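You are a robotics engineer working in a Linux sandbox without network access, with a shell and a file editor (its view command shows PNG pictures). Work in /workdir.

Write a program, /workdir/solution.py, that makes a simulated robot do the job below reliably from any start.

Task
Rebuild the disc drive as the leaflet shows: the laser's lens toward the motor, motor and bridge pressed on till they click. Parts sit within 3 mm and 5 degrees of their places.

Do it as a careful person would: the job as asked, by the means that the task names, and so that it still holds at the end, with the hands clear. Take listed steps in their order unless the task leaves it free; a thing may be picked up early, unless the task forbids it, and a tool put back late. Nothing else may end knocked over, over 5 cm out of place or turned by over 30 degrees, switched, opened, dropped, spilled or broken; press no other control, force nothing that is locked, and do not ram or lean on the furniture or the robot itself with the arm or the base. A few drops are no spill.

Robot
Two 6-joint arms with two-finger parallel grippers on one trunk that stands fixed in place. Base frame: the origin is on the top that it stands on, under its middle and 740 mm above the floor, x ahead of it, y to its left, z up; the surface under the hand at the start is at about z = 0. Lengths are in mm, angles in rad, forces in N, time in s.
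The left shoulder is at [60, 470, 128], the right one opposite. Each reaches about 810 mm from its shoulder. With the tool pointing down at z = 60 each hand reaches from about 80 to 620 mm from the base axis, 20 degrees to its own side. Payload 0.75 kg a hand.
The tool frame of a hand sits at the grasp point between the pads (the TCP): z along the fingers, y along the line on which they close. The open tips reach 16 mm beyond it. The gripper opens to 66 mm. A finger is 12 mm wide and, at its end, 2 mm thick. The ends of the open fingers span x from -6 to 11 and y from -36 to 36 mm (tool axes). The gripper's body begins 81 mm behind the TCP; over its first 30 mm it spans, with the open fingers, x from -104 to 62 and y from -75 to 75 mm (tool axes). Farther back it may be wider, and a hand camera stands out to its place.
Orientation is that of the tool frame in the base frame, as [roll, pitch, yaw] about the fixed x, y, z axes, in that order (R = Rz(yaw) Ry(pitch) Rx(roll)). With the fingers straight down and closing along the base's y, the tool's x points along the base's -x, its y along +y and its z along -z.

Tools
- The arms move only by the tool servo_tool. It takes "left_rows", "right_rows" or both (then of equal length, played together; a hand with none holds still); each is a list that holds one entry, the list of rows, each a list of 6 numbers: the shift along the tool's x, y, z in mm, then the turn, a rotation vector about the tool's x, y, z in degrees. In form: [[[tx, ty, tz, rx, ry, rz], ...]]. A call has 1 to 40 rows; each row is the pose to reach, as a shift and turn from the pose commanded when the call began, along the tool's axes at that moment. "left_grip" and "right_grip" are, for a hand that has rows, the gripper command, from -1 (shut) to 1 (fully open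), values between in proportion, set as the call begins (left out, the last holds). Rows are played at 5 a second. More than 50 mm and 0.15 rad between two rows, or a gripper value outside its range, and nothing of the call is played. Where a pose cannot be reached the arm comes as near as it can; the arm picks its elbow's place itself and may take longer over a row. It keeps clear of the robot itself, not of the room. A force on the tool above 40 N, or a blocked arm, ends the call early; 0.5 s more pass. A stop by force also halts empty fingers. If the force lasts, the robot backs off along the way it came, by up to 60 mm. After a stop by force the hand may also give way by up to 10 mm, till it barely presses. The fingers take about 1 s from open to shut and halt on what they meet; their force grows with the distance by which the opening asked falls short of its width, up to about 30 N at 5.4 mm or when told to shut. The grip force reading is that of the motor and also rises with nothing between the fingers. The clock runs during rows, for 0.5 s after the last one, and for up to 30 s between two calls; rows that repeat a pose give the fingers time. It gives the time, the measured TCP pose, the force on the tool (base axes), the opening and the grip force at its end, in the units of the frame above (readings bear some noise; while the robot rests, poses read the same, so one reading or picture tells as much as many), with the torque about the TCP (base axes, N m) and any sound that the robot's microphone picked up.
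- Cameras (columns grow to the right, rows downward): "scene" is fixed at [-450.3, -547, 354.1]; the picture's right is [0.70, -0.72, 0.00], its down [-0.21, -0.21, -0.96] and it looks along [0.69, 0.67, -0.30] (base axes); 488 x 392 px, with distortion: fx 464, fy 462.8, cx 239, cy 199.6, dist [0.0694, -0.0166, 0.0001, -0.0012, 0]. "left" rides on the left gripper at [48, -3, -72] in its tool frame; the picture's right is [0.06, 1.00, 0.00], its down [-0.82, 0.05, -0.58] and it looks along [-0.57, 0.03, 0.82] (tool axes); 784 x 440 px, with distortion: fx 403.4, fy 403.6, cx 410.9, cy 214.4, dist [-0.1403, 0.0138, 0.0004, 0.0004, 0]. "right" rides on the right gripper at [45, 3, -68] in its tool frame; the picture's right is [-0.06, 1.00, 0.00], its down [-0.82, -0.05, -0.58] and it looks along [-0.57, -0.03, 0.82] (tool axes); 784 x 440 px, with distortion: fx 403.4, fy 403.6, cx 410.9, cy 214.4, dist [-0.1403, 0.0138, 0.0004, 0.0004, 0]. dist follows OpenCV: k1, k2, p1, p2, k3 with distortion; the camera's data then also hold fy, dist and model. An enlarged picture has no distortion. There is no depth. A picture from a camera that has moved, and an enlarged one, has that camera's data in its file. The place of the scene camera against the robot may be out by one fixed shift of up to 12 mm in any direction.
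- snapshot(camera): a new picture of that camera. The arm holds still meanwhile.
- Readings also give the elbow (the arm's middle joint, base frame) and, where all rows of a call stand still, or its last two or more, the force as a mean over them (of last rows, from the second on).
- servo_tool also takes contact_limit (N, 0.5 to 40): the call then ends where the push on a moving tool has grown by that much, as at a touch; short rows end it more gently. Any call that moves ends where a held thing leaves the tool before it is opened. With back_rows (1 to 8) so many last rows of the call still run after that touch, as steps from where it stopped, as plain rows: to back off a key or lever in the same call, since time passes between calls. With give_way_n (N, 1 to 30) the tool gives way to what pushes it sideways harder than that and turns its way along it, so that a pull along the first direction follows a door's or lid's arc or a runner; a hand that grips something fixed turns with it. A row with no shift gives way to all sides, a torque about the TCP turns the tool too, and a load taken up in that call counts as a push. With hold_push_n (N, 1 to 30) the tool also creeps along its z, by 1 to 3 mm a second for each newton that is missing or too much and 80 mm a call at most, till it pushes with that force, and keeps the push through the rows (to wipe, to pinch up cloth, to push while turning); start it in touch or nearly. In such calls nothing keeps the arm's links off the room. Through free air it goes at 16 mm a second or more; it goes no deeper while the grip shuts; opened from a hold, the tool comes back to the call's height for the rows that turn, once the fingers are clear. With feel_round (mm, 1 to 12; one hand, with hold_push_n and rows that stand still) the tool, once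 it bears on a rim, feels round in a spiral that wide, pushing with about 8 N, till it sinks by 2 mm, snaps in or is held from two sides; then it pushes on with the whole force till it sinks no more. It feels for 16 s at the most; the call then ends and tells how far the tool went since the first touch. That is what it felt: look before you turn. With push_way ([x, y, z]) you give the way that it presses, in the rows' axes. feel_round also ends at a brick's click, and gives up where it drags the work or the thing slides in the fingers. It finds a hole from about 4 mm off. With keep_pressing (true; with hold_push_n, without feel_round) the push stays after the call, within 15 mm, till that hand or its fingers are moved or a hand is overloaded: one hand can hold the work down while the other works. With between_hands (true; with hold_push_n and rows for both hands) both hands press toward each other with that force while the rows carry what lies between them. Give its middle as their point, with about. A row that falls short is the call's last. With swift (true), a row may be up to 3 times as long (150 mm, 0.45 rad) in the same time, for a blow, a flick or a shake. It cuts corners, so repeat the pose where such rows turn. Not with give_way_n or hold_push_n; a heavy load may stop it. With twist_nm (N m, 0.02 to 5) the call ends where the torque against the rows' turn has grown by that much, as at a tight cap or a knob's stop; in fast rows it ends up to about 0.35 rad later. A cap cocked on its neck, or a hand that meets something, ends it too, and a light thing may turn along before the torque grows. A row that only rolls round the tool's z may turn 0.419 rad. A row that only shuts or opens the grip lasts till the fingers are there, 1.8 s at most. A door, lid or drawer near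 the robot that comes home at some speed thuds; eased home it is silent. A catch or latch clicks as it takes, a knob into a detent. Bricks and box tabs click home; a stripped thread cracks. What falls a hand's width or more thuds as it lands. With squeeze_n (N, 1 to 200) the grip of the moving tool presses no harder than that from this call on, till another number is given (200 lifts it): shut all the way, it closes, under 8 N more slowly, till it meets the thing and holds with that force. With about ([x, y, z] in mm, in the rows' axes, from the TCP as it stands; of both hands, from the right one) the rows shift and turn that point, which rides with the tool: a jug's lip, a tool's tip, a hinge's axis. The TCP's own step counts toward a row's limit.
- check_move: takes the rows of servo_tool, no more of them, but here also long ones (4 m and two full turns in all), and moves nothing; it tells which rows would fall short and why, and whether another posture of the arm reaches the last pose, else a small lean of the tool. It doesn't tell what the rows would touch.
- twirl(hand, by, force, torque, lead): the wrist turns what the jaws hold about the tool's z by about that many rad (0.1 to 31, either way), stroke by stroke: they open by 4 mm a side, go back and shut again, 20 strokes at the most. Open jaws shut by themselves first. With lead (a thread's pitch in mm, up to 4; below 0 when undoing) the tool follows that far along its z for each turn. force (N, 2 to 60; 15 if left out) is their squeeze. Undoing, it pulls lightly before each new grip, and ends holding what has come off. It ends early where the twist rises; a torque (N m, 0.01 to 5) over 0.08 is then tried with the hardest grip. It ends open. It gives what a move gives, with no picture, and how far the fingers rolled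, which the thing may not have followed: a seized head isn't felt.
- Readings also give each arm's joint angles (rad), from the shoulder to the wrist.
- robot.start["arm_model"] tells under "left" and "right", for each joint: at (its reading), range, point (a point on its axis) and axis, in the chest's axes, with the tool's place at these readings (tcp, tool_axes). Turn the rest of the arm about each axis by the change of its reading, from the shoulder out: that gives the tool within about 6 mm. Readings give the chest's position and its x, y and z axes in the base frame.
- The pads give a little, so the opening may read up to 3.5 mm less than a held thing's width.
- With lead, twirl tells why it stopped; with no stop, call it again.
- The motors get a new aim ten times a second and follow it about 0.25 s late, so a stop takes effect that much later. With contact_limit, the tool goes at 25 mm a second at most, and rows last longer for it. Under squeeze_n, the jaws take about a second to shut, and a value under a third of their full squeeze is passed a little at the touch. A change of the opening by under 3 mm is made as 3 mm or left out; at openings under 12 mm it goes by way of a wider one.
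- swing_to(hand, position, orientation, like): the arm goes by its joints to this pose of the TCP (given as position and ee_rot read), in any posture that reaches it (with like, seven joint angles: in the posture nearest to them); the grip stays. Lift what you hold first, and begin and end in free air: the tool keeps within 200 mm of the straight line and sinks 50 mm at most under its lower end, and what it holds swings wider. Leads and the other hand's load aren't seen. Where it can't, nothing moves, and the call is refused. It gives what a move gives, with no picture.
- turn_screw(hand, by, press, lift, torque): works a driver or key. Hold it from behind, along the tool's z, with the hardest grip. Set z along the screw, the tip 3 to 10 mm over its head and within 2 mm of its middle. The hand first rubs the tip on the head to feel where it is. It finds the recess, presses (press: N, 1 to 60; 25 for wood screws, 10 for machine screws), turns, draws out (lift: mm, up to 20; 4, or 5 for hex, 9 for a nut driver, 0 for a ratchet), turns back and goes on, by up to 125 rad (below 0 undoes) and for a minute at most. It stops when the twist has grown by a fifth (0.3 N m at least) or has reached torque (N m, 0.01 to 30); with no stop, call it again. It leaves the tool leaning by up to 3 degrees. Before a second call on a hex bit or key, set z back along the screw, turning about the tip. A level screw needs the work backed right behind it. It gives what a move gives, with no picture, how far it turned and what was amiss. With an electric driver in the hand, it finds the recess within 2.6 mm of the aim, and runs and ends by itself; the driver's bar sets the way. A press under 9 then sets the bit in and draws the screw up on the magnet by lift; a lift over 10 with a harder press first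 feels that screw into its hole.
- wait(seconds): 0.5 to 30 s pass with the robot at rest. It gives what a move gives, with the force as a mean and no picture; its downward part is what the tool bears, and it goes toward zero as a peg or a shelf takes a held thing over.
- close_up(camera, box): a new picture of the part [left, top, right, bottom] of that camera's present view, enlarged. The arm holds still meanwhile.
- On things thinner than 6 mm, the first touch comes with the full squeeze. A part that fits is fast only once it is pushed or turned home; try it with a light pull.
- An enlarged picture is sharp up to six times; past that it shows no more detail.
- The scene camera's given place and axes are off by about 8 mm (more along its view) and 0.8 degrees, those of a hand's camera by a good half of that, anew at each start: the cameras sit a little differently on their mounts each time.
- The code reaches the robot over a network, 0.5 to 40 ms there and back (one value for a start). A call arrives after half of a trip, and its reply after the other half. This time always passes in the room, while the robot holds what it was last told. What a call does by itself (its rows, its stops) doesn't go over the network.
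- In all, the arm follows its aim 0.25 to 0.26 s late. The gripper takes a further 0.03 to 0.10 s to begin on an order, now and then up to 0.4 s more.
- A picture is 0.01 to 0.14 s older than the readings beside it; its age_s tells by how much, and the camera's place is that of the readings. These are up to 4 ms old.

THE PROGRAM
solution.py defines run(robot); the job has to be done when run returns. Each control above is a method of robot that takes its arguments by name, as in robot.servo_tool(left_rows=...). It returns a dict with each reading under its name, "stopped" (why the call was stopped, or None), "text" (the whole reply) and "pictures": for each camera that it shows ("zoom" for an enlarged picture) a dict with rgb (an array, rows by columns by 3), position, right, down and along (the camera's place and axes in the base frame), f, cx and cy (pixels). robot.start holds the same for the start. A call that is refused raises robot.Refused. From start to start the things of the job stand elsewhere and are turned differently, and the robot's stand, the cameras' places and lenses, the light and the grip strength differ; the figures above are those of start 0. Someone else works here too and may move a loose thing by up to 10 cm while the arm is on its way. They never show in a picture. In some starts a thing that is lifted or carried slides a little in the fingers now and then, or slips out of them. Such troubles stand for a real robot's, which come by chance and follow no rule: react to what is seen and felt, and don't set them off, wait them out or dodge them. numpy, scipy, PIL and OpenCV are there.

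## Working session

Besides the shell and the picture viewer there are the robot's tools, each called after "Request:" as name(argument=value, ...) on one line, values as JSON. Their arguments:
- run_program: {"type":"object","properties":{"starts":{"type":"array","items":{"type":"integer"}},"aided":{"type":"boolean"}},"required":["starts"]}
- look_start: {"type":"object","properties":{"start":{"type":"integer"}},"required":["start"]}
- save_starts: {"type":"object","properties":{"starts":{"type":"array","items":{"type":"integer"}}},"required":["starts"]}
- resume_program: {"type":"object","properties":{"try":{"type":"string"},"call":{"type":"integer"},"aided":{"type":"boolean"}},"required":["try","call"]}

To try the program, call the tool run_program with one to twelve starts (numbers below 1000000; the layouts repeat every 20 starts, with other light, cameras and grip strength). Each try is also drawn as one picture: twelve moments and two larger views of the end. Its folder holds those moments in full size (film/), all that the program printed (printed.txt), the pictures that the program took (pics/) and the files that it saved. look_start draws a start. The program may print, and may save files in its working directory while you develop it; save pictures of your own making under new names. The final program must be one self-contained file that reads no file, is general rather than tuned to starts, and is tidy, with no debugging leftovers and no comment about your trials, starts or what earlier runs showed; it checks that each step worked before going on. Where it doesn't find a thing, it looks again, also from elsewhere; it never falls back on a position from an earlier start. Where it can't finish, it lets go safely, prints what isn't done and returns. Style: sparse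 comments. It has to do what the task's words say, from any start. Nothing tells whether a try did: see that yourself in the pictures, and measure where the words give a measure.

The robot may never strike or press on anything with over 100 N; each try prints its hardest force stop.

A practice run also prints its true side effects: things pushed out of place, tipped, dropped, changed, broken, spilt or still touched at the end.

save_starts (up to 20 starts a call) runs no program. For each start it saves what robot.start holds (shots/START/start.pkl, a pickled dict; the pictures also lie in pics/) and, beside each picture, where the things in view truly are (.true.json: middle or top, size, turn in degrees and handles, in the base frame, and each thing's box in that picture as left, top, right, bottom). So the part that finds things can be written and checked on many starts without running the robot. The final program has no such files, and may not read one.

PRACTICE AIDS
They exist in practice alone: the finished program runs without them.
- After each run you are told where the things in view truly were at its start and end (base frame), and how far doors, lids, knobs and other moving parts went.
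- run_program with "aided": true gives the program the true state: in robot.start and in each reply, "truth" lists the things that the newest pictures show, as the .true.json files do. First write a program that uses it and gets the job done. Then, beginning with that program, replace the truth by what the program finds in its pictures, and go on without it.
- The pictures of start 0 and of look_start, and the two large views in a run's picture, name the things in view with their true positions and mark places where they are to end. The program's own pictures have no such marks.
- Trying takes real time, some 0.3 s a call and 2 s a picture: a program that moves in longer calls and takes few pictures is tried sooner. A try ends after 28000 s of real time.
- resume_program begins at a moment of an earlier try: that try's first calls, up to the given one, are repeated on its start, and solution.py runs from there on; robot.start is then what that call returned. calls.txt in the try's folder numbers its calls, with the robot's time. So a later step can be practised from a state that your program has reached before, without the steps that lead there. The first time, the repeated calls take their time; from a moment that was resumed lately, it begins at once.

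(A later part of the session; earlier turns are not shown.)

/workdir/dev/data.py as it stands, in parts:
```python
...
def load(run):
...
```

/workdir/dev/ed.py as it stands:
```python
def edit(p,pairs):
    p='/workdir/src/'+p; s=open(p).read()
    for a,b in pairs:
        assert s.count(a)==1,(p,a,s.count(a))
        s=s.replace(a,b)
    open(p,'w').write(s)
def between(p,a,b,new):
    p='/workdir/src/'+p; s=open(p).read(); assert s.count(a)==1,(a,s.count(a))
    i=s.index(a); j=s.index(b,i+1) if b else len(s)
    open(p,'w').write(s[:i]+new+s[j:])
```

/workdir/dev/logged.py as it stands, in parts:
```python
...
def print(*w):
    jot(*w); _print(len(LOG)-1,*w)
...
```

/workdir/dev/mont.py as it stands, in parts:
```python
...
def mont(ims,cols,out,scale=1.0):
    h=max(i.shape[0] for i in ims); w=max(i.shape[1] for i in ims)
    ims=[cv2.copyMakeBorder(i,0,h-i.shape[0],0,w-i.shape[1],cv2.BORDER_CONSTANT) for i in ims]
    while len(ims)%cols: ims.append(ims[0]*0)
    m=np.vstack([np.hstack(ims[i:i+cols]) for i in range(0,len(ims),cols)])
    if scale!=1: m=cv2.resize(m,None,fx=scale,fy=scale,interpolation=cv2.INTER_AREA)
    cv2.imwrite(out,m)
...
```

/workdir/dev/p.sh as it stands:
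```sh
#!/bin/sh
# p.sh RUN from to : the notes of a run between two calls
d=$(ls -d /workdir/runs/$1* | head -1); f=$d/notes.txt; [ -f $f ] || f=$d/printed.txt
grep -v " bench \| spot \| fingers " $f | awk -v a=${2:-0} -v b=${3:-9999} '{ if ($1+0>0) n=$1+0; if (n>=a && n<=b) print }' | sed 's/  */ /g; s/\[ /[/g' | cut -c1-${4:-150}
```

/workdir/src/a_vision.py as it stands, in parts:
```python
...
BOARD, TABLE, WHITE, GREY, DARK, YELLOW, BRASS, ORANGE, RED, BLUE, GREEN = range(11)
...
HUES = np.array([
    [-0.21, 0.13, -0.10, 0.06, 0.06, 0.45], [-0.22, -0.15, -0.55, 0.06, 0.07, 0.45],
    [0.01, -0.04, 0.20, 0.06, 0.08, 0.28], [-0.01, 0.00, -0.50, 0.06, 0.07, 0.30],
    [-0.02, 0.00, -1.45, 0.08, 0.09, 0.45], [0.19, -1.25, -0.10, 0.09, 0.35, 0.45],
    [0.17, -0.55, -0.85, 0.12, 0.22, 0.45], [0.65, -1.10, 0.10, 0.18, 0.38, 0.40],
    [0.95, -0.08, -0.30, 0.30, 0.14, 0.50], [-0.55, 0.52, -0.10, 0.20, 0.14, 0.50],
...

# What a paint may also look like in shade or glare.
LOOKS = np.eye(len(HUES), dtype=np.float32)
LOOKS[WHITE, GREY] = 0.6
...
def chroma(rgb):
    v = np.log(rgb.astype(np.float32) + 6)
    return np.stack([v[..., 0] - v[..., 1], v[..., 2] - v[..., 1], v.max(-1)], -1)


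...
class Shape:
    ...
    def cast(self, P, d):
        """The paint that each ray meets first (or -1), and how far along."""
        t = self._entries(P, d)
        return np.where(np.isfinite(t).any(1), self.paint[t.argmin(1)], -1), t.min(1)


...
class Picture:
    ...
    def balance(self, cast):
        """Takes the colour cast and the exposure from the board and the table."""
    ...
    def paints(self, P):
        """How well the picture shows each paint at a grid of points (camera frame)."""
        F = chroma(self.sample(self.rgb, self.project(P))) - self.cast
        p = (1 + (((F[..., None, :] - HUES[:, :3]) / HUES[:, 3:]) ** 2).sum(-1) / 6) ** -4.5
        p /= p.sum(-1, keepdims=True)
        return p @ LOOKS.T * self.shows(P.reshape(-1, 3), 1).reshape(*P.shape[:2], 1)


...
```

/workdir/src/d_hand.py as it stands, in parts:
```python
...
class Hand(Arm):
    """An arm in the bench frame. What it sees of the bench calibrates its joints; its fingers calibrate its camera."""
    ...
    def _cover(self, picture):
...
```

```bash
cd /workdir && sed -i 's/^DROPS=3/DROPS=0/' dev/logged.py && cat > dev/t_cast.py <<'E'
import sys,glob,pickle
sys.path[:0]=['/workdir/src','/workdir/dev']
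import numpy as np
np.set_printoptions(precision=2,suppress=True,linewidth=170)
for d in sorted(glob.glob('/workdir/runs/01[5-9]*')):
    try: N=pickle.load(open(d+'/notes.pkl','rb'))
    except Exception as e: print(d,e); continue
    out=[]
    for side in('left','right'):
        c=np.array([n[6] for n in N if n[0]=='view' and n[2]==side])
        if len(c): out.append('%s n=%3d first %s med %s min %s max %s'%(side[0],len(c),c[0],np.median(c,0),c.min(0),c.max(0)))
    print(d[-12:],'\n             '.join(out))
E
python3 dev/t_cast.py; ls shots | wc -l; ls shots
```

```text
015_start100 
015_start103 
015_start104 
015_start106 
015_start108 
015_start109 
015_start111 
015_start112 
015_start113 
015_start114 
015_start115 
015_start127 
/workdir/runs/016_start113 [Errno 2] No such file or directory: '/workdir/runs/016_start113/notes.pkl'
017_start101 l n= 14 first [-0.05  0.02  5.16] med [-0.04  0.02  5.1 ] min [-0.05  0.02  4.96] max [-0.04  0.02  5.26]
             r n=107 first [-0.04  0.02  5.07] med [-0.03  0.02  5.01] min [-0.04  0.01  4.47] max [-0.02  0.02  5.2 ]
017_start116 l n= 29 first [-0.03 -0.02  5.17] med [-0.03 -0.02  5.16] min [-0.03 -0.02  5.04] max [-0.02 -0.02  5.23]
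             r n= 78 first [ 0.01 -0.03  5.12] med [ 0.02 -0.02  5.08] min [ 0.01 -0.03  4.43] max [ 0.03 -0.02  5.36]
017_start117 l n= 27 first [ 0.03 -0.08  5.14] med [ 0.04 -0.08  5.11] min [ 0.03 -0.08  4.94] max [ 0.04 -0.08  5.19]
             r n=101 first [-0.01 -0.05  5.2 ] med [-0.   -0.04  5.13] min [-0.01 -0.05  4.47] max [ 0.01 -0.04  5.29]
017_start118 l n=  5 first [ 0.03 -0.03  5.19] med [ 0.03 -0.03  5.16] min [ 0.02 -0.03  4.99] max [ 0.03 -0.02  5.24]
             r n=128 first [ 0.   -0.02  5.08] med [ 0.01 -0.02  5.1 ] min [-0.   -0.02  4.42] max [ 0.02 -0.01  5.23]
017_start119 l n= 42 first [-0.   -0.03  5.37] med [-0.   -0.03  5.2 ] min [-0.01 -0.03  4.89] max [ 0.01 -0.02  5.39]
             r n=116 first [-0.01 -0.04  5.25] med [-0.   -0.04  5.14] min [-0.02 -0.05  4.55] max [ 0.01 -0.04  5.45]
017_start135 l n=  4 first [ 0.02 -0.02  5.32] med [ 0.02 -0.02  5.24] min [ 0.02 -0.02  5.11] max [ 0.03 -0.02  5.32]
             r n= 52 first [-0.04  0.01  5.24] med [-0.03  0.01  5.26] min [-0.04  0.    4.53] max [-0.02  0.01  5.41]
018_start101 l n= 17 first [-0.05  0.01  5.17] med [-0.04  0.02  5.06] min [-0.05  0.01  4.96] max [-0.04  0.02  5.26]
             r n= 66 first [-0.04  0.02  5.07] med [-0.03  0.02  5.02] min [-0.04  0.01  4.62] max [-0.02  0.02  5.15]
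018_start116 l n= 27 first [-0.03 -0.02  5.17] med [-0.02 -0.02  5.15] min [-0.03 -0.02  5.02] max [-0.02 -0.02  5.23]
             r n= 65 first [ 0.01 -0.03  5.15] med [ 0.02 -0.02  5.08] min [ 0.01 -0.03  4.42] max [ 0.03 -0.02  5.23]
018_start117 l n= 23 first [ 0.03 -0.08  5.14] med [ 0.04 -0.08  5.07] min [ 0.03 -0.08  4.84] max [ 0.04 -0.08  5.19]
             r n= 69 first [-0.01 -0.05  5.2 ] med [ 0.   -0.05  5.15] min [-0.01 -0.05  4.63] max [ 0.01 -0.04  5.31]
018_start118 l n= 35 first [ 0.03 -0.03  5.19] med [ 0.03 -0.03  5.1 ] min [ 0.02 -0.03  4.82] max [ 0.04 -0.02  5.27]
             r n= 76 first [ 0.   -0.02  5.08] med [ 0.01 -0.01  5.08] min [-0.   -0.02  4.38] max [ 0.02 -0.01  5.27]
018_start119 l n= 39 first [-0.   -0.03  5.37] med [ 0.   -0.03  5.2 ] min [-0.01 -0.03  4.84] max [ 0.01 -0.02  5.38]
             r n= 54 first [-0.01 -0.04  5.25] med [-0.   -0.04  5.17] min [-0.02 -0.05  4.57] max [ 0.01 -0.04  5.46]
018_start120 l n= 22 first [ 0.02 -0.07  5.21] med [ 0.02 -0.07  5.09] min [ 0.02 -0.07  4.96] max [ 0.03 -0.06  5.38]
             r n= 57 first [ 0.   -0.03  5.03] med [ 0.01 -0.03  4.98] min [ 0.   -0.04  4.37] max [ 0.01 -0.03  5.15]
018_start123 l n= 28 first [ 0.02 -0.07  5.21] med [ 0.02 -0.07  5.16] min [ 0.01 -0.07  4.73] max [ 0.02 -0.07  5.23]
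             r n= 72 first [ 0.03 -0.03  5.04] med [ 0.03 -0.03  5.07] min [ 0.02 -0.04  4.47] max [ 0.05 -0.02  5.29]
018_start124 l n= 29 first [ 0.01 -0.01  5.12] med [ 0.01 -0.01  5.12] min [ 0.01 -0.01  4.98] max [ 0.02 -0.01  5.19]
             r n= 57 first [ 0.02 -0.04  5.06] med [ 0.03 -0.04  5.08] min [ 0.02 -0.04  4.37] max [ 0.04 -0.03  5.21]
018_start130 l n= 50 first [ 0.02 -0.03  5.2 ] med [ 0.02 -0.03  5.11] min [ 0.02 -0.03  4.83] max [ 0.03 -0.02  5.2 ]
             r n= 60 first [-0.07  0.02  5.18] med [-0.07  0.02  5.12] min [-0.08  0.01  4.42] max [-0.06  0.02  5.31]
018_start132 l n= 23 first [ 0.06 -0.05  5.15] med [ 0.06 -0.04  5.15] min [ 0.05 -0.05  4.96] max [ 0.07 -0.04  5.26]
             r n= 63 first [ 0.03 -0.02  5.33] med [ 0.04 -0.02  5.25] min [ 0.03 -0.04  4.47] max [ 0.05 -0.02  5.42]
018_start133 l n= 32 first [-0.04  0.07  5.33] med [-0.04  0.07  5.23] min [-0.05  0.06  4.92] max [-0.03  0.07  5.42]
             r n= 77 first [-0.04  0.05  5.09] med [-0.04  0.05  5.08] min [-0.04  0.03  4.38] max [-0.03  0.05  5.27]
018_start135 l n= 20 first [ 0.02 -0.02  5.32] med [ 0.02 -0.02  5.2 ] min [ 0.01 -0.03  5.03] max [ 0.03 -0.02  5.32]
             r n= 69 first [-0.04  0.01  5.31] med [-0.03  0.01  5.24] min [-0.04 -0.    4.41] max [-0.03  0.01  5.42]
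019_start140 l n= 48 first [-0.02  0.02  5.19] med [-0.01  0.02  5.18] min [-0.02  0.02  5.06] max [-0.01  0.04  5.35]
             r n= 83 first [-0.04  0.06  5.16] med [-0.04  0.06  5.2 ] min [-0.05  0.05  4.56] max [-0.03  0.07  5.35]
019_start142 l n= 32 first [ 0.03 -0.03  5.23] med [ 0.03 -0.03  5.11] min [ 0.03 -0.03  4.98] max [ 0.04 -0.02  5.29]
             r n= 59 first [ 0.07 -0.06  5.08] med [ 0.07 -0.06  5.05] min [ 0.07 -0.07  4.37] max [ 0.07 -0.05  5.21]
019_start145 l n= 28 first [-0.02 -0.    5.2 ] med [-0.02 -0.    5.18] min [-0.02 -0.    5.11] max [-0.01  0.01  5.44]
             r n= 50 first [-0.02 -0.01  5.08] med [-0.02 -0.01  5.09] min [-0.02 -0.02  4.58] max [-0.01 -0.    5.22]
019_start147 l n= 31 first [0.01 0.02 5.04] med [0.   0.02 5.06] min [0.   0.02 4.94] max [0.01 0.03 5.28]
             r n= 75 first [0.05 0.   5.  ] med [ 0.05 -0.    4.96] min [ 0.05 -0.02  4.47] max [0.06 0.01 5.28]
019_start148 l n= 49 first [ 0.07 -0.07  5.42] med [ 0.07 -0.07  5.29] min [ 0.05 -0.08  5.  ] max [ 0.08 -0.06  5.53]
             r n= 84 first [ 0.01 -0.03  5.2 ] med [ 0.02 -0.03  5.26] min [-0.   -0.03  4.51] max [ 0.03 -0.02  5.56]
019_start149 l n= 86 first [ 0.01 -0.01  5.25] med [ 0.01 -0.01  5.16] min [ 0.   -0.01  4.87] max [0.02 0.   5.46]
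             r n= 94 first [-0.02 -0.    5.27] med [-0.01 -0.    5.25] min [-0.02 -0.01  4.41] max [0.   0.   5.47]
019_start150 l n= 22 first [-0.01 -0.01  5.2 ] med [-0.   -0.01  5.2 ] min [-0.01 -0.02  4.89] max [ 0.   -0.01  5.27]
             r n= 65 first [-0.04  0.01  5.19] med [-0.04  0.01  5.2 ] min [-0.04  0.    4.47] max [-0.03  0.02  5.33]
019_start153 l n=  5 first [0.  0.  5.2] med [0.  0.  5.2] min [0.  0.  5.2] max [0.  0.  5.2]
019_start154 l n= 33 first [0.  0.  5.2] med [ 0.11 -0.06  4.97] min [ 0.   -0.06  4.47] max [0.11 0.   5.2 ]
             r n= 64 first [-0.04  0.02  4.97] med [-0.04  0.02  4.94] min [-0.04  0.02  4.59] max [-0.03  0.03  5.06]
019_start156 l n= 66 first [0.  0.  5.2] med [0.  0.  5.2] min [0.  0.  5.2] max [0.  0.  5.2]
             r n= 81 first [-0.01 -0.06  5.18] med [-0.   -0.06  5.18] min [-0.01 -0.07  4.37] max [ 0.01 -0.06  5.46]
019_start157 l n= 21 first [-0.08  0.    5.18] med [-0.08  0.01  5.15] min [-0.08  0.    5.02] max [-0.07  0.01  5.25]
             r n= 62 first [-0.03 -0.04  4.97] med [-0.02 -0.04  5.02] min [-0.03 -0.04  4.41] max [-0.01 -0.03  5.16]
019_start158 l n= 26 first [ 0.05 -0.04  5.28] med [ 0.05 -0.04  5.22] min [ 0.04 -0.05  5.04] max [ 0.06 -0.04  5.32]
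             r n= 68 first [ 0.04 -0.04  5.25] med [ 0.05 -0.04  5.25] min [ 0.03 -0.05  4.5 ] max [ 0.06 -0.03  5.43]
20
0
1
10
11
12
13
14
15
16
17
18
19
2
3
4
5
6
7
8
9
```

Request:
save_starts(starts=[1000,1001,1002,1003,1004,1005,1006,1007,1008,1009,1010,1011,1012,1013,1014,1015,1016,1017,1018,1019])

```text
shots/1000: start.pkl, pics/000_scene.true.json, pics/000_right.true.json, pics/000_left.true.json
shots/1001: start.pkl, pics/000_scene.true.json, pics/000_right.true.json, pics/000_left.true.json
shots/1002: start.pkl, pics/000_scene.true.json, pics/000_right.true.json, pics/000_left.true.json
shots/1003: start.pkl, pics/000_scene.true.json, pics/000_right.true.json, pics/000_left.true.json
shots/1004: start.pkl, pics/000_scene.true.json, pics/000_right.true.json, pics/000_left.true.json
shots/1005: start.pkl, pics/000_scene.true.json, pics/000_right.true.json, pics/000_left.true.json
shots/1006: start.pkl, pics/000_scene.true.json, pics/000_right.true.json, pics/000_left.true.json
shots/1007: start.pkl, pics/000_scene.true.json, pics/000_right.true.json, pics/000_left.true.json
shots/1008: start.pkl, pics/000_scene.true.json, pics/000_right.true.json, pics/000_left.true.json
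shots/1009: start.pkl, pics/000_scene.true.json, pics/000_right.true.json, pics/000_left.true.json
shots/1010: start.pkl, pics/000_scene.true.json, pics/000_right.true.json, pics/000_left.true.json
shots/1011: start.pkl, pics/000_scene.true.json, pics/000_right.true.json, pics/000_left.true.json
shots/1012: start.pkl, pics/000_scene.true.json, pics/000_right.true.json, pics/000_left.true.json
shots/1013: start.pkl, pics/000_scene.true.json, pics/000_right.true.json, pics/000_left.true.json
shots/1014: start.pkl, pics/000_scene.true.json, pics/000_right.true.json, pics/000_left.true.json
shots/1015: start.pkl, pics/000_scene.true.json, pics/000_right.true.json, pics/000_left.true.json
shots/1016: start.pkl, pics/000_scene.true.json, pics/000_right.true.json, pics/000_left.true.json
shots/1017: start.pkl, pics/000_scene.true.json, pics/000_right.true.json, pics/000_left.true.json
shots/1018: start.pkl, pics/000_scene.true.json, pics/000_right.true.json, pics/000_left.true.json
shots/1019: start.pkl, pics/000_scene.true.json, pics/000_right.true.json, pics/000_left.true.json
```

Request:
save_starts(starts=[1020,1021,1022,1023,1024,1025,1026,1027,1028,1029,1030,1031,1032,1033,1034,1035,1036,1037,1038,1039])

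```text
shots/1020: start.pkl, pics/000_scene.true.json, pics/000_right.true.json, pics/000_left.true.json
shots/1021: start.pkl, pics/000_scene.true.json, pics/000_right.true.json, pics/000_left.true.json
shots/1022: start.pkl, pics/000_scene.true.json, pics/000_right.true.json, pics/000_left.true.json
shots/1023: start.pkl, pics/000_scene.true.json, pics/000_right.true.json, pics/000_left.true.json
shots/1024: start.pkl, pics/000_scene.true.json, pics/000_right.true.json, pics/000_left.true.json
shots/1025: start.pkl, pics/000_scene.true.json, pics/000_right.true.json, pics/000_left.true.json
shots/1026: start.pkl, pics/000_scene.true.json, pics/000_right.true.json, pics/000_left.true.json
shots/1027: start.pkl, pics/000_scene.true.json, pics/000_right.true.json, pics/000_left.true.json
shots/1028: start.pkl, pics/000_scene.true.json, pics/000_right.true.json, pics/000_left.true.json
shots/1029: start.pkl, pics/000_scene.true.json, pics/000_right.true.json, pics/000_left.true.json
shots/1030: start.pkl, pics/000_scene.true.json, pics/000_right.true.json, pics/000_left.true.json
shots/1031: start.pkl, pics/000_scene.true.json, pics/000_right.true.json, pics/000_left.true.json
shots/1032: start.pkl, pics/000_scene.true.json, pics/000_right.true.json, pics/000_left.true.json
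shots/1033: start.pkl, pics/000_scene.true.json, pics/000_right.true.json, pics/000_left.true.json
shots/1034: start.pkl, pics/000_scene.true.json, pics/000_right.true.json, pics/000_left.true.json
shots/1035: start.pkl, pics/000_scene.true.json, pics/000_right.true.json, pics/000_left.true.json
shots/1036: start.pkl, pics/000_scene.true.json, pics/000_right.true.json, pics/000_left.true.json
shots/1037: start.pkl, pics/000_scene.true.json, pics/000_right.true.json, pics/000_left.true.json
shots/1038: start.pkl, pics/000_scene.true.json, pics/000_right.true.json, pics/000_left.true.json
shots/1039: start.pkl, pics/000_scene.true.json, pics/000_right.true.json, pics/000_left.true.json
```

```bash
cd /workdir && cat dev/mont.py; ls shots/0 shots/0/pics; cat > dev/t_cast2.py <<'E'
import sys,glob,pickle
sys.path[:0]=['/workdir/src','/workdir/dev']
from a_vision import *
from mont import mont
ims=[]
for r in ('019_start153','019_start156','019_start154','019_start157'):
    for f in sorted(glob.glob(f'/workdir/runs/{r}/pics/*left.png'))[:2]:
        rgb=cv2.imread(f)[:,:,::-1].copy()
        F=chroma(cv2.blur(rgb,(3,3))[::3,::3]).reshape(-1,3); F=F[F[:,2]>4.2]
        H=np.histogram2d(F[:,1],F[:,0],np.linspace(-.55,.55,221))[0]
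        h=cv2.applyColorMap(np.uint8(255*(H/H.max())**0.4),cv2.COLORMAP_JET)
        for k in(BOARD,TABLE,WHITE): cv2.circle(h,tuple(np.int32((HUES[k,:2]+.55)*200)),3,(255,255,255),1)
        ims.append(np.hstack([cv2.resize(rgb[:,:,::-1],(392,220)),h]))
mont(ims,2,'/workdir/view/a.png')
E
python3 dev/t_cast2.py
```

```text
import sys,cv2,numpy as np
def mont(ims,cols,out,scale=1.0):
    h=max(i.shape[0] for i in ims); w=max(i.shape[1] for i in ims)
    ims=[cv2.copyMakeBorder(i,0,h-i.shape[0],0,w-i.shape[1],cv2.BORDER_CONSTANT) for i in ims]
    while len(ims)%cols: ims.append(ims[0]*0)
    m=np.vstack([np.hstack(ims[i:i+cols]) for i in range(0,len(ims),cols)])
    if scale!=1: m=cv2.resize(m,None,fx=scale,fy=scale,interpolation=cv2.INTER_AREA)
    cv2.imwrite(out,m)
if __name__=='__main__':
    import glob
    run,cols,scale=sys.argv[1],int(sys.argv[2]),float(sys.argv[3])
    ims=[]
    for n in sys.argv[4:]:
        f=glob.glob(f'runs/{run}*/pics/{int(n):03d}_*.png')[0]
        im=cv2.imread(f); cv2.putText(im,n,(5,25),0,0.8,(0,255,255),2); ims.append(im)
    mont(ims,cols,'view/a.png',scale)
shots/0:
pics
start.pkl

shots/0/pics:
000_left.json
000_left.png
000_left.true.json
000_right.json
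000_right.png
000_right.true.json
000_scene.json
000_scene.png
000_scene.true.json
```

View /workdir/view/a.png

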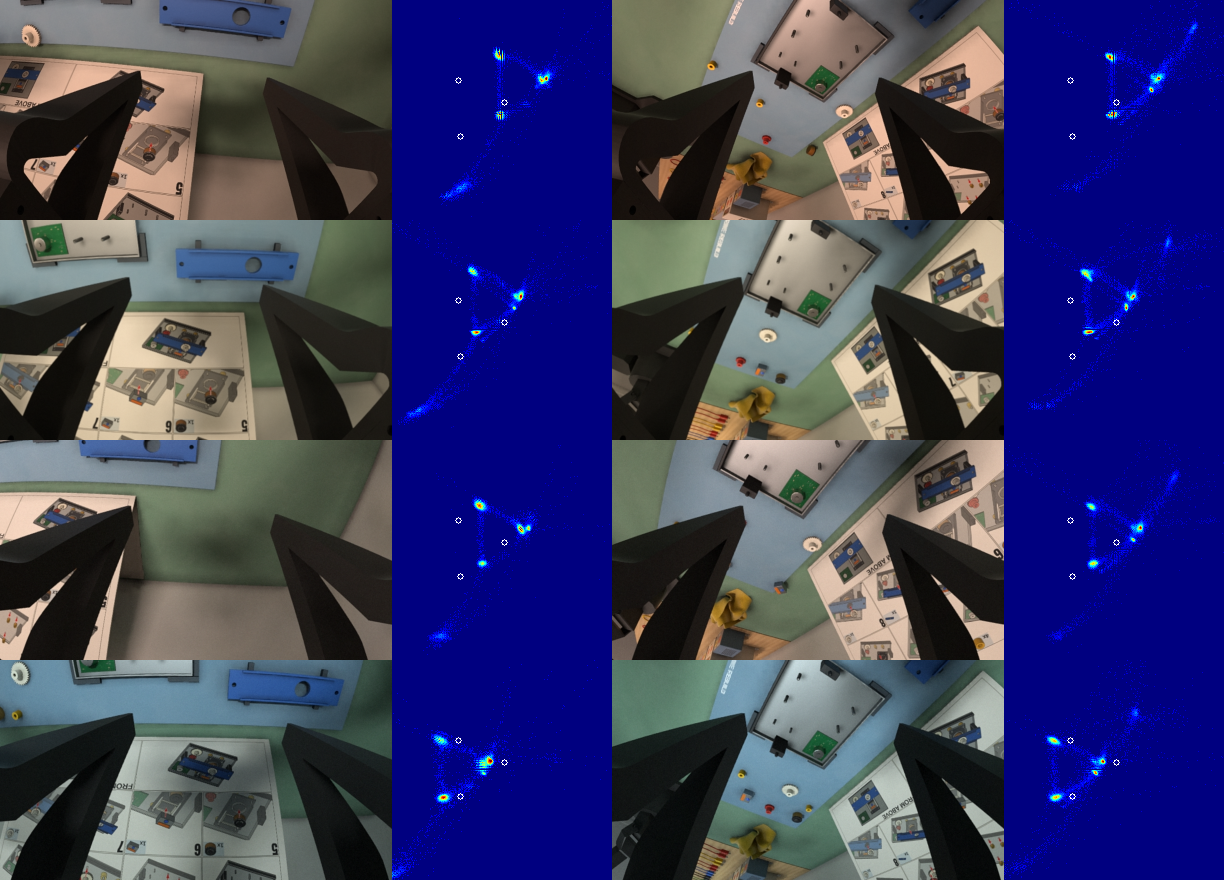

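```bash
cd /workdir/dev && cat ed.py && python3 - <<'E'
from ed import *
between('a_vision.py','    def balance(self, cast):','    def paints(self, P):','''    def balance(self, votes):
        """Takes the colour cast and the exposure from the board, the table and the paper.
        votes adds up what all of a camera's pictures tell of its cast."""
        F = chroma(cv2.blur(self.rgb, (3, 3))[::5, ::5][~self.covered[::5, ::5]])
        offsets = [F - HUES[k, :3] - [0, 0, 0.1] for k in (BOARD, TABLE, WHITE)]
        offsets = [o[o[:, 2] > 4.3] for o in offsets]
        for o in offsets:
            votes += np.sqrt(cv2.GaussianBlur(np.histogram2d(o[:, 0], o[:, 1], [CASTS, CASTS])[0], (0, 0), 1.5))
        self.cast[:2] = CASTS[list(np.unravel_index(votes.argmax(), votes.shape))]
        near = np.vstack([o[np.hypot(*(o - self.cast)[:, :2].T) < 0.06] for o in offsets[:2]])
        if len(near) > 300:
            self.cast = np.median(near, axis=0).astype(np.float32)

''')
E
grep -n "balance\|\.cast\b" ../src/*.py | grep -v "shape.cast\|BENCH.cast"
```

```text
def edit(p,pairs):
    p='/workdir/src/'+p; s=open(p).read()
    for a,b in pairs:
        assert s.count(a)==1,(p,a,s.count(a))
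        s=s.replace(a,b)
    open(p,'w').write(s)
def between(p,a,b,new):
    p='/workdir/src/'+p; s=open(p).read(); assert s.count(a)==1,(a,s.count(a))
    i=s.index(a); j=s.index(b,i+1) if b else len(s)
    open(p,'w').write(s[:i]+new+s[j:])
../src/a_vision.py:230:        self.cast = np.float32([0, 0, 5.2])
../src/a_vision.py:259:    def balance(self, votes):
../src/a_vision.py:267:        self.cast[:2] = CASTS[list(np.unravel_index(votes.argmax(), votes.shape))]
../src/a_vision.py:268:        near = np.vstack([o[np.hypot(*(o - self.cast)[:, :2].T) < 0.06] for o in offsets[:2]])
../src/a_vision.py:270:            self.cast = np.median(near, axis=0).astype(np.float32)
../src/a_vision.py:274:        F = chroma(self.sample(self.rgb, self.project(P))) - self.cast
../src/d_hand.py:65:        self.cast, self.open_picture = first.cast, first
../src/d_hand.py:153:        picture.balance(self.cast)
../src/d_hand.py:154:        self.cast = picture.cast
../src/d_hand.py:161:        if "NOTES" in globals(): NOTES.append(("view", len(LOG) - 1, self.side, view.camera, self.mount, self.opening, self.cast, anchored, view.height_doubt, [(t.kind.name, t.T, bool(t.seat), t.quality) for t in things]))  #dev
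```

```bash
cd /workdir/dev && python3 - <<'E'
from ed import *
edit('a_vision.py',[('def balance(self, votes):','def balance(self, votes, exposure):'),
("        self.cast[:2] = CASTS[list(np.unravel_index(votes.argmax(), votes.shape))]\n","        self.cast = np.float32([*CASTS[list(np.unravel_index(votes.argmax(), votes.shape))], exposure])\n"),
("\n# What a paint may also look like","CASTS = np.linspace(-0.4, 0.4, 81)\n\n# What a paint may also look like")])
edit('d_hand.py',[("""        self.cast, self.open_picture = first.cast, first
        first.covered = self._cover(first)
""","""        self.votes = np.zeros((len(CASTS) - 1,) * 2)
        first.covered = self._cover(first)
        first.balance(self.votes, first.cast[2])
        self.cast, self.open_picture = first.cast, first
"""),("picture.balance(self.cast)","picture.balance(self.votes, self.cast[2])")])
E
cat > t_cast3.py <<'E'
import sys,glob,pickle
sys.path[:0]=['/workdir/src','/workdir/dev']
from d_hand import *
np.set_printoptions(precision=2,suppress=True,linewidth=170)
class R: pass
for d in sorted(glob.glob('/workdir/shots/*'),key=lambda s:int(s.split('/')[-1])):
    r=R(); r.start=pickle.load(open(d+'/start.pkl','rb')); out=[]
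    for side in('left','right'):
        h=Hand(r,side); v=h.votes.copy(); top=v.max(); i,j=np.unravel_index(v.argmax(),v.shape); v[max(i-7,0):i+8,max(j-7,0):j+8]=0
        out.append('%s ratio %.2f'%(h.cast,v.max()/top))
    print(d[-4:],*out)
E
python3 t_cast3.py
```

```text
ts/0 [-0.07  0.    4.97] ratio 0.39 [ 0.02 -0.04  5.1 ] ratio 0.46
ts/1 [-0.03  0.    5.21] ratio 0.43 [-0.04  0.02  5.18] ratio 0.36
ts/2 [-0.02 -0.01  5.02] ratio 0.46 [ 0.03 -0.03  5.2 ] ratio 0.40
ts/3 [ 0.02 -0.01  5.13] ratio 0.40 [ 0.01 -0.    5.24] ratio 0.43
ts/4 [-0.03  0.02  5.  ] ratio 0.39 [ 0.05 -0.01  5.3 ] ratio 0.39
ts/5 [0.   0.   5.21] ratio 0.37 [ 0.02 -0.01  5.27] ratio 0.37
ts/6 [-0.04 -0.    4.83] ratio 0.50 [-0.06  0.02  4.99] ratio 0.45
ts/7 [-0.02  0.02  5.08] ratio 0.38 [-0.02 -0.    5.28] ratio 0.40
ts/8 [-0.03 -0.    4.95] ratio 0.37 [-0.04  0.03  5.1 ] ratio 0.42
ts/9 [-0.  -0.   4.9] ratio 0.35 [-0.03  0.03  5.14] ratio 0.44
s/10 [-0.    0.01  5.1 ] ratio 0.39 [-0.02  0.04  5.28] ratio 0.43
s/11 [ 0.01 -0.06  4.62] ratio 0.51 [ 0.01 -0.05  5.04] ratio 0.44
s/12 [-0.08  0.04  5.14] ratio 0.42 [-0.05  0.04  5.25] ratio 0.43
s/13 [ 0.05 -0.03  4.96] ratio 0.41 [-0.    0.    5.14] ratio 0.46
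s/14 [ 0.08 -0.07  5.08] ratio 0.45 [ 0.03 -0.05  5.29] ratio 0.58
s/15 [-0.02 -0.01  5.08] ratio 0.41 [-0.02 -0.01  5.2 ] ratio 0.43
s/16 [ 0.03 -0.03  4.89] ratio 0.42 [ 0.02 -0.01  5.23] ratio 0.36
s/17 [-0.01 -0.01  5.03] ratio 0.42 [ 0.05 -0.04  5.43] ratio 0.41
s/18 [ 0.05 -0.05  5.28] ratio 0.40 [ 0.03 -0.01  5.39] ratio 0.42
s/19 [ 0.   -0.02  4.93] ratio 0.36 [0.   0.02 5.29] ratio 0.43
1000 [ 0.01 -0.    5.02] ratio 0.36 [ 0.02 -0.03  5.13] ratio 0.43
1001 [ 0.02 -0.03  5.26] ratio 0.41 [-0.01 -0.04  4.99] ratio 0.52
1002 [-0.05  0.05  5.24] ratio 0.44 [-0.06  0.05  5.15] ratio 0.41
1003 [ 0.02 -0.08  5.04] ratio 0.40 [ 0.01 -0.05  5.12] ratio 0.43
1004 [-0.06 -0.    4.98] ratio 0.40 [-0.03 -0.    5.26] ratio 0.46
1005 [-0.02 -0.02  4.91] ratio 0.48 [-0.03 -0.02  5.36] ratio 0.41
1006 [ 0.03 -0.04  5.08] ratio 0.44 [-0.  -0.   5.2] ratio 0.42
1007 [-0.03  0.01  4.93] ratio 0.37 [-0.   -0.06  5.01] ratio 0.43
1008 [ 0.02 -0.12  5.02] ratio 0.42 [ 0.01 -0.05  5.21] ratio 0.40
1009 [-0.   -0.03  4.92] ratio 0.37 [-0.   -0.04  4.95] ratio 0.46
1010 [ 0.04 -0.05  5.14] ratio 0.42 [ 0.01 -0.03  5.31] ratio 0.44
1011 [-0.02 -0.01  4.93] ratio 0.41 [-0.02 -0.    5.09] ratio 0.41
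1012 [ 0.04 -0.06  5.09] ratio 0.41 [ 0.03 -0.05  5.21] ratio 0.42
1013 [ 0.05 -0.02  4.84] ratio 0.35 [-0.02  0.03  4.96] ratio 0.46
1014 [ 0.02 -0.03  5.07] ratio 0.41 [ 0.05 -0.04  5.18] ratio 0.45
1015 [-0.04 -0.03  5.15] ratio 0.40 [-0.04 -0.02  5.12] ratio 0.48
1016 [-0.02  0.02  5.36] ratio 0.38 [-0.01  0.01  5.29] ratio 0.40
1017 [ 0.02 -0.02  4.89] ratio 0.40 [ 0.01 -0.03  5.03] ratio 0.41
1018 [ 0.04 -0.07  5.08] ratio 0.41 [ 0.04 -0.05  5.25] ratio 0.39
1019 [-0.06  0.01  5.  ] ratio 0.37 [-0.02  0.01  5.18] ratio 0.43
1020 [ 0.05 -0.06  4.88] ratio 0.39 [ 0.12 -0.07  4.87] ratio 0.44
1021 [ 0.06 -0.05  5.1 ] ratio 0.43 [-0.   -0.01  5.08] ratio 0.41
1022 [-0.06  0.01  5.22] ratio 0.40 [-0.02  0.04  5.22] ratio 0.43
1023 [ 0.02 -0.03  5.01] ratio 0.41 [ 0.02 -0.03  5.12] ratio 0.39
1024 [ 0.03 -0.08  5.11] ratio 0.39 [-0.   -0.06  5.27] ratio 0.40
1025 [-0.01  0.04  4.94] ratio 0.47 [-0.    0.03  5.05] ratio 0.41
1026 [ 0.03 -0.03  5.12] ratio 0.41 [ 0.03 -0.02  5.3 ] ratio 0.43
1027 [ 0.01 -0.04  5.19] ratio 0.44 [-0.01 -0.02  5.34] ratio 0.44
1028 [-0.03 -0.01  5.01] ratio 0.42 [-0.   -0.04  5.06] ratio 0.42
1029 [-0.03  0.03  4.89] ratio 0.36 [-0.04  0.02  5.05] ratio 0.42
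1030 [-0.02 -0.04  5.05] ratio 0.37 [ 0.01 -0.04  5.02] ratio 0.44
1031 [-0.02  0.01  5.05] ratio 0.40 [ 0.01 -0.01  5.08] ratio 0.46
1032 [-0.02 -0.    5.19] ratio 0.41 [-0.   -0.01  5.27] ratio 0.42
1033 [-0.    0.    5.15] ratio 0.37 [ 0.   -0.02  5.17] ratio 0.45
1034 [-0.03  0.06  5.38] ratio 0.46 [-0.03  0.05  5.36] ratio 0.59
1035 [ 0.01 -0.02  5.15] ratio 0.39 [ 0.03 -0.04  5.29] ratio 0.40
1036 [-0.13  0.03  5.  ] ratio 0.42 [ 0.02 -0.05  5.05] ratio 0.40
1037 [-0.04 -0.02  5.02] ratio 0.42 [-0.05 -0.01  5.13] ratio 0.40
1038 [-0.04 -0.02  5.07] ratio 0.37 [-0.03 -0.    5.14] ratio 0.36
1039 [-0.07  0.03  5.02] ratio 0.37 [-0.05  0.04  4.98] ratio 0.50
```

```bash
cd /workdir/dev && cat > t_q.py <<'E'
import sys,glob,pickle
sys.path[:0]=['/workdir/src','/workdir/dev']
import numpy as np,cv2
rows=[]
for f in sorted(glob.glob('/workdir/shots/*/pics/000_[lr]*t.png')+glob.glob('/workdir/runs/01[5-9]*/pics/000_[lr]*t.png')):
    g=cv2.imread(f).astype(np.float32); y=g.mean(2)
    hp=y-cv2.GaussianBlur(y,(0,0),2); m=(cv2.GaussianBlur(y,(0,0),2)>70)
    noise=1.48*np.median(np.abs(hp[m]))
    G=lambda s: np.hypot(*np.gradient(cv2.GaussianBlur(y,(0,0),s)))
    a,b=G(0.5),G(2.5); k=(b>5)&(a>=cv2.dilate(a,np.ones((1,5))))
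    rows.append((f.split('/')[3][-8:]+' '+f.split('_')[-1][0],noise,np.median(a[k]/b[k]),y.mean(),'runs' in f))
for i,name in((1,'noise'),(2,'sharp'),(3,'bright')):
    s=sorted(rows,key=lambda r:r[i]); print(name,'low',[(r[0],round(float(r[i]),2)) for r in s[:8]],'\n  median',s[len(s)//2][i],'\n  high',[(r[0],round(float(r[i]),2)) for r in s[-8:]])
E
python3 t_q.py; cd ..; dev/p.sh 019_start148 150 640 170
```

```text
noise low [('14 r', 0.66), ('start114 l', 0.81), ('6 l', 0.86), ('1034 r', 0.9), ('1001 r', 0.91), ('start149 l', 0.91), ('start140 l', 0.92), ('7 l', 0.93)] 
  median 1.8740396 
  high [('2 l', 3.06), ('0 l', 3.11), ('15 l', 3.13), ('12 l', 3.14), ('start135 r', 3.15), ('start135 r', 3.15), ('1010 l', 3.19), ('1003 r', 3.24)]
sharp low [('1026 l', 2.1), ('1012 r', 2.11), ('start132 r', 2.16), ('1034 r', 2.19), ('1007 r', 2.2), ('1009 r', 2.21), ('7 r', 2.22), ('start114 l', 2.22)] 
  median 2.805815 
  high [('start101 l', 3.28), ('start101 l', 3.28), ('6 l', 3.29), ('1006 l', 3.3), ('1002 r', 3.3), ('16 l', 3.32), ('start116 l', 3.34), ('start116 l', 3.34)]
bright low [('11 l', 55.03), ('start154 r', 64.95), ('6 l', 68.18), ('1001 r', 69.81), ('start115 l', 72.27), ('1007 l', 72.66), ('1005 l', 73.68), ('1029 l', 74.65)] 
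  median 92.14886 
  high [('1010 r', 115.6), ('19 r', 115.68), ('1005 r', 116.09), ('18 r', 120.28), ('start132 r', 122.94), ('1016 l', 125.02), ('17 r', 126.2), ('start109 r', 134.75)]
151 plan left cost 19.2 rest tool [67. -32. 34.] [-0.2 -0.61 -0.76] [-0.6 -0.54 0.59]
159 inspect damper [66.1 -38.3 20.3] yaw 53.5 tilt 90.0 q 0.63 (e 0.86 m 0.87 c 0.68 s 1.00) moved [1.2 1.2 -3.5]
159 plan right cost 29.3 rest tool [58. -49. 35.] [0.31 0.43 -0.85] [-0.5 -0.68 -0.53]
167 inspect damper [65.2 -39.7 20.8] yaw 53.5 tilt 90.0 q 0.53 (e 0.87 m 0.87 c 0.53 s 0.77) moved [-0.9 -1.4 0.5]
167 plan right cost 28.0 rest tool [57. -51. 36.] [0.32 0.43 -0.85] [-0.51 -0.68 -0.53]
170 take miss [0.2 0. 1.3] None [-3. -5.5 3.2]
171 gripped 11.7 5.7
177 in hand damper score 0.72 m 0.74 n 81 change [0.7 -0. 2.4 -0. 0.4 -0.1] open 11.7 True
182 inspect damper [-27.4 -191.7 9.3] yaw 179.9 tilt 3.0 q 0.60 (e 0.73 m 0.77 c 0.67 s 0.86) moved [2.4 -2. -1.2]
182 plan right cost 4.7 seat tool [-24. -194. 29.] [-0.04 0.03 -1. ] [-0.86 0.5 0.05]
185 inspect damper [-27.1 -191.6 8.8] yaw 1.6 tilt 0.8 q 0.77 (e 0.86 m 0.87 c 0.80 s 1.05) moved [-0.1 0.3 -0.6]
185 plan right cost 5.2 seat tool [-25. -193. 28.] [0.01 -0.01 -1. ] [-0.88 0.48 -0.01]
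188 take miss [-0.1 0.5 0. ] None [0.2 0.7 1.2]
189 gripped 11.7 6.8
195 in hand damper score 0.71 m 0.71 n 70 change [-0.7 -0.1 1.3 0.3 0.3 4. ] open 11.7 True
195 line up [-1.9 0.6 30.8] turn 0.4
199 in hand damper score 0.72 m 0.72 n 70 change [0. -0. -0. -0.1 0. 0. ] open 11.7 True
199 line up [1.1 -0.3 24.4] turn 0.2
202 in hand damper score 0.72 m 0.72 n 70 change [0. 0. -0. -0.1 0. -0.5] open 11.7 True
202 line up [0.2 -0.4 25.3] turn 0.1
204 in hand damper score 0.85 m 0.87 n 71 change [0.8 0. -1.5 0.1 -0.1 -0. ] open 12.5 True
204 lowered to 12.7 [-0.7 0.2 13.7] turn 0.1 force [1.3 0.8 2.9] None
206 in hand damper score 0.88 m 0.90 n 74 change [0. -0. -0.1 0.1 -0.4 -0. ] open 12.7 True
206 lowered to -1.5 [-0. 0.2 -0.1] turn 0.6 force [1.9 2.2 7.9] None
210 verify damper [-47.8 2.2 10.7] yaw -0.0 tilt 0.8 q 0.84 (e 0.95 m 0.95 c 0.78 s 0.99) off [0.2 0.2 -0.6]
210 ===== small gear t 400.8
210 plan right cost 3.0 seat tool [1. -272. 31.] [-0. 0. -1.] [-0.85 -0.53 0. ]
215 inspect small gear [-2.3 -271.6 9.5] yaw 2.7 tilt 0.2 q 0.75 (e 0.84 m 0.85 c 0.80 s 1.00) moved [-1.3 1.8 3. ]
215 plan right cost 3.2 seat tool [-0. -270. 34.] [0. 0. -1.] [-0.84 -0.54 -0. ]
218 take miss [-0.6 0.7 1. ] None [0.7 0.5 2.1]
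219 gripped 12.7 32.9
INJECTED drop of small gear [-10. -44. 64.]
trouble: the small gear left the fingers
227 search 81.9 right [-103. -167. 199.] ['small gear']
231 search 21.0 right [50. -146. 199.] ['small gear']
234 search 9.6 right [-66. -97. 199.] ['small gear']
237 plan left cost 230.4 rest tool [-21. -58. 37.] [0.04 -0.66 -0.75] [0.49 0.67 -0.56]
247 inspect small gear [-18.7 -52. 24.2] yaw 12.1 tilt 96.8 q 0.55 (e 0.83 m 0.82 c 0.59 s 1.01) moved [0.6 2.9 -0.4]
247 plan right cost 62.6 rest tool [-19. -67. 39.] [0.02 0.29 -0.96] [0.02 -0.96 -0.29]
258 inspect small gear [-18.9 -59.5 20.5] yaw 2.2 tilt 0.3 q -0.11 (e 0.39 m 0.41 c 0.05 s 0.41) moved [-0.3 0.9 5.9]
trouble: the small gear is not where it was seen
258 search 49.1 right [-103. -167. 199.] ['small gear']
263 search 13.6 right [-102. -93. 199.] ['small gear']
266 plan left cost 66.0 rest tool [-15. -58. 31.] [-0.21 -0.63 -0.75] [0.23 0.71 -0.66]
274 inspect small gear [-18.5 -52.3 23.8] yaw 10.5 tilt 97.7 q 0.48 (e 0.75 m 0.71 c 0.58 s 0.89) moved [-1. 0.6 4.3]
274 plan right cost 58.0 rest tool [-20. -73. 36.] [0.03 0.64 -0.77] [-0.02 -0.77 -0.64]
285 inspect small gear [-18.8 -60.7 22.7] yaw 0.0 tilt 0.0 q 0.00 (e 0.00 m 0.00 c 0.00 s 0.00) moved [0. 0. 8.5]
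trouble: the small gear is not where it was seen
285 search 64.3 right [-103. -167. 199.] ['small gear']
290 search 16.0 right [-53. -92. 199.] ['small gear']
293 search 6.0 right [-98. -172. 199.] ['small gear']
296 search 2.4 right [-103. -290. 199.] ['small gear']
299 search 1.5 left [-22. 237. 191.] ['small gear']
305 search 1.1 left [-117. 211. 191.] ['small gear']
309 search 0.5 right [-43. -257. 199.] ['small gear']
315 search 0.3 right [-303. -315. 199.] ['small gear']
318 search 0.3 right [74. -140. 184.] ['small gear']
321 search 0.2 left [-97. 312. 191.] ['small gear']
326 search 0.1 left [-365. 259. 177.] ['small gear']
330 search 0.1 left [157. 338. 191.] ['small gear']
trouble: no small gear was found
334 search 144.9 left [-96. 88. 191.] ['small gear']
337 search 62.8 left [-98. 161. 191.] ['small gear']
340 search 36.8 left [-101. -85. 177.] ['small gear']
344 search 25.4 left [-220. 213. 191.] ['small gear']
348 search 22.7 right [-53. -289. 199.] ['small gear']
353 search 13.0 right [81. -77. 184.] ['small gear']
356 search 10.0 right [-150. -371. 199.] ['small gear']
359 search 7.5 left [2. 361. 191.] ['small gear']
364 search 7.3 left [-169. 288. 191.] ['small gear']
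367 search 4.4 left [28. 88. 191.] ['small gear']
370 search 2.8 left [-172. 362. 191.] ['small gear']
373 search 2.6 right [-50. -259. 199.] ['small gear']
trouble: no small gear was found
378 search 146.0 right [-102. -93. 199.] ['small gear']
381 plan left cost 245.9 rest tool [-20. -57. 35.] [0. -0.66 -0.75] [0.41 0.69 -0.6 ]
390 inspect small gear [-18.8 -51.4 24.5] yaw 41.0 tilt 100.2 q 0.50 (e 0.78 m 0.78 c 0.58 s 0.95) moved [0.3 2.9 1.2]
390 plan left cost 58.9 rest tool [-18. -55. 37.] [-0.14 -0.62 -0.77] [0.37 0.69 -0.62]
393 inspect small gear [-18.8 -52.9 23.6] yaw 10.3 tilt 96.8 q 0.48 (e 0.75 m 0.69 c 0.58 s 0.85) moved [-0.1 -1.6 -0.3]
393 plan right cost 60.6 rest tool [-19. -73. 36.] [0.02 0.63 -0.78] [-0.01 -0.78 -0.63]
401 inspect small gear [-18.9 -61.3 22.6] yaw 0.0 tilt 0.0 q 0.00 (e 0.00 m 0.00 c 0.00 s 0.00) moved [0. 0. 8.5]
trouble: the small gear is not where it was seen
401 search 63.6 right [-103. -167. 199.] ['small gear']
406 search 15.8 right [-53. -92. 199.] ['small gear']
409 search 5.9 right [-98. -172. 199.] ['small gear']
412 search 2.4 right [-103. -290. 199.] ['small gear']
415 search 1.4 left [-22. 237. 191.] ['small gear']
421 search 1.0 left [-117. 211. 191.] ['small gear']
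425 search 0.5 right [-43. -257. 199.] ['small gear']
431 search 0.3 right [-303. -315. 199.] ['small gear']
434 search 0.3 right [-15. -100. 184.] ['small gear']
437 search 0.2 left [-21. 363. 191.] ['small gear']
442 search 0.2 left [-222. 112. 191.] ['small gear']
445 search 0.1 left [85. 51. 177.] ['small gear']
trouble: no small gear was found
448 search 144.9 left [-96. 88. 191.] ['small gear']
451 search 63.6 left [-98. 161. 191.] ['small gear']
454 search 37.3 left [-101. -85. 177.] ['small gear']
458 search 25.1 left [-220. 213. 191.] ['small gear']
462 search 23.0 right [-53. -289. 199.] ['small gear']
467 search 13.0 right [56. -79. 184.] ['small gear']
470 search 9.8 right [-150. -371. 199.] ['small gear']
473 search 7.5 left [2. 361. 191.] ['small gear']
478 search 7.1 left [-365. 286. 177.] ['small gear']
482 search 4.9 left [81. 88. 191.] ['small gear']
486 search 2.5 right [-303. -290. 199.] ['small gear']
491 search 3.4 right [-27. -435. 199.] ['small gear']
494 plan left cost 231.2 rest tool [-13. -57. 33.] [-0.25 -0.67 -0.7 ] [-0.71 0.62 -0.34]
502 inspect small gear [-19.1 -52.4 24.1] yaw 31.3 tilt 96.9 q 0.50 (e 0.78 m 0.78 c 0.57 s 1.00) moved [0.1 2.4 1.6]
502 plan right cost 66.4 rest tool [-18. -73. 37.] [-0.06 0.63 -0.78] [-0.02 -0.78 -0.63]
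511 inspect small gear [-18.9 -60.9 23. ] yaw 0.0 tilt 0.0 q 0.00 (e 0.00 m 0.00 c 0.00 s 0.00) moved [0. 0. 8.5]
trouble: the small gear is not where it was seen
511 search 64.0 right [-103. -167. 199.] ['small gear']
516 search 14.6 right [-28. -92. 199.] ['small gear']
519 search 6.1 right [-98. -172. 199.] ['small gear']
522 search 2.5 right [-103. -290. 199.] ['small gear']
525 search 1.5 left [-72. 213. 191.] ['small gear']
531 search 0.9 left [-122. 263. 191.] ['small gear']
534 search 0.5 right [-43. -257. 199.] ['small gear']
539 search 0.4 right [-172. -223. 199.] ['small gear']
543 search 0.3 right [55. -71. 184.] ['small gear']
546 search 0.2 right [-152. -444. 199.] ['small gear']
549 search 0.2 left [-71. 413. 191.] ['small gear']
554 search 0.2 left [68. 268. 177.] ['small gear']
557 plan left cost 10.4 rest tool [-38. -41. 49.] [0.56 0.2 -0.81] [0.75 0.3 0.59]
565 inspect small gear [-23.7 -52.9 26.6] yaw -48.5 tilt 79.8 q 0.24 (e 0.44 m 0.44 c 0.55 s 1.00) moved [0.9 -25.4 -9.2]
trouble: the small gear is not where it was seen
565 search 36.5 left [-98. 11. 191.] ['small gear']
575 search 14.0 left [-96. 13. 191.] ['small gear']
578 search 4.8 left [-148. 112. 191.] ['small gear']
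581 search 2.2 left [-114. -97. 177.] ['small gear']
584 search 1.4 left [-193. 212. 191.] ['small gear']
589 search 1.3 left [60. 7. 177.] ['small gear']
593 search 0.7 left [2. 287. 191.] ['small gear']
596 search 0.7 right [-25. -259. 199.] ['small gear']
601 search 0.6 right [-174. -372. 199.] ['small gear']
605 search 0.2 right [-98. -48. 199.] ['small gear']
608 plan right cost 357.9 rest tool [-18. -71. 32.] [0.01 -0.24 -0.97] [0.13 0.96 -0.23]
614 inspect small gear [-19. -53.9 23.5] yaw 31.9 tilt 96.9 q 0.60 (e 0.80 m 0.78 c 0.74 s 1.00) moved [-1.3 0.8 5.6]
614 plan right cost 66.5 rest tool [-18. -74. 36.] [-0.06 0.63 -0.78] [-0.02 -0.78 -0.63]
621 inspect small gear [-17.4 -64. 22.7] yaw 1.9 tilt 0.1 q 0.00 (e 0.41 m 0.41 c 0.00 s 0.11) moved [1.5 -1.6 8.7]
trouble: the small gear is not where it was seen
not fitted: small gear, large gear, deck, motor, laser block, bridge, disc clamp
calls 624 pics 133 real 3059 cpu 621 began 89793
```

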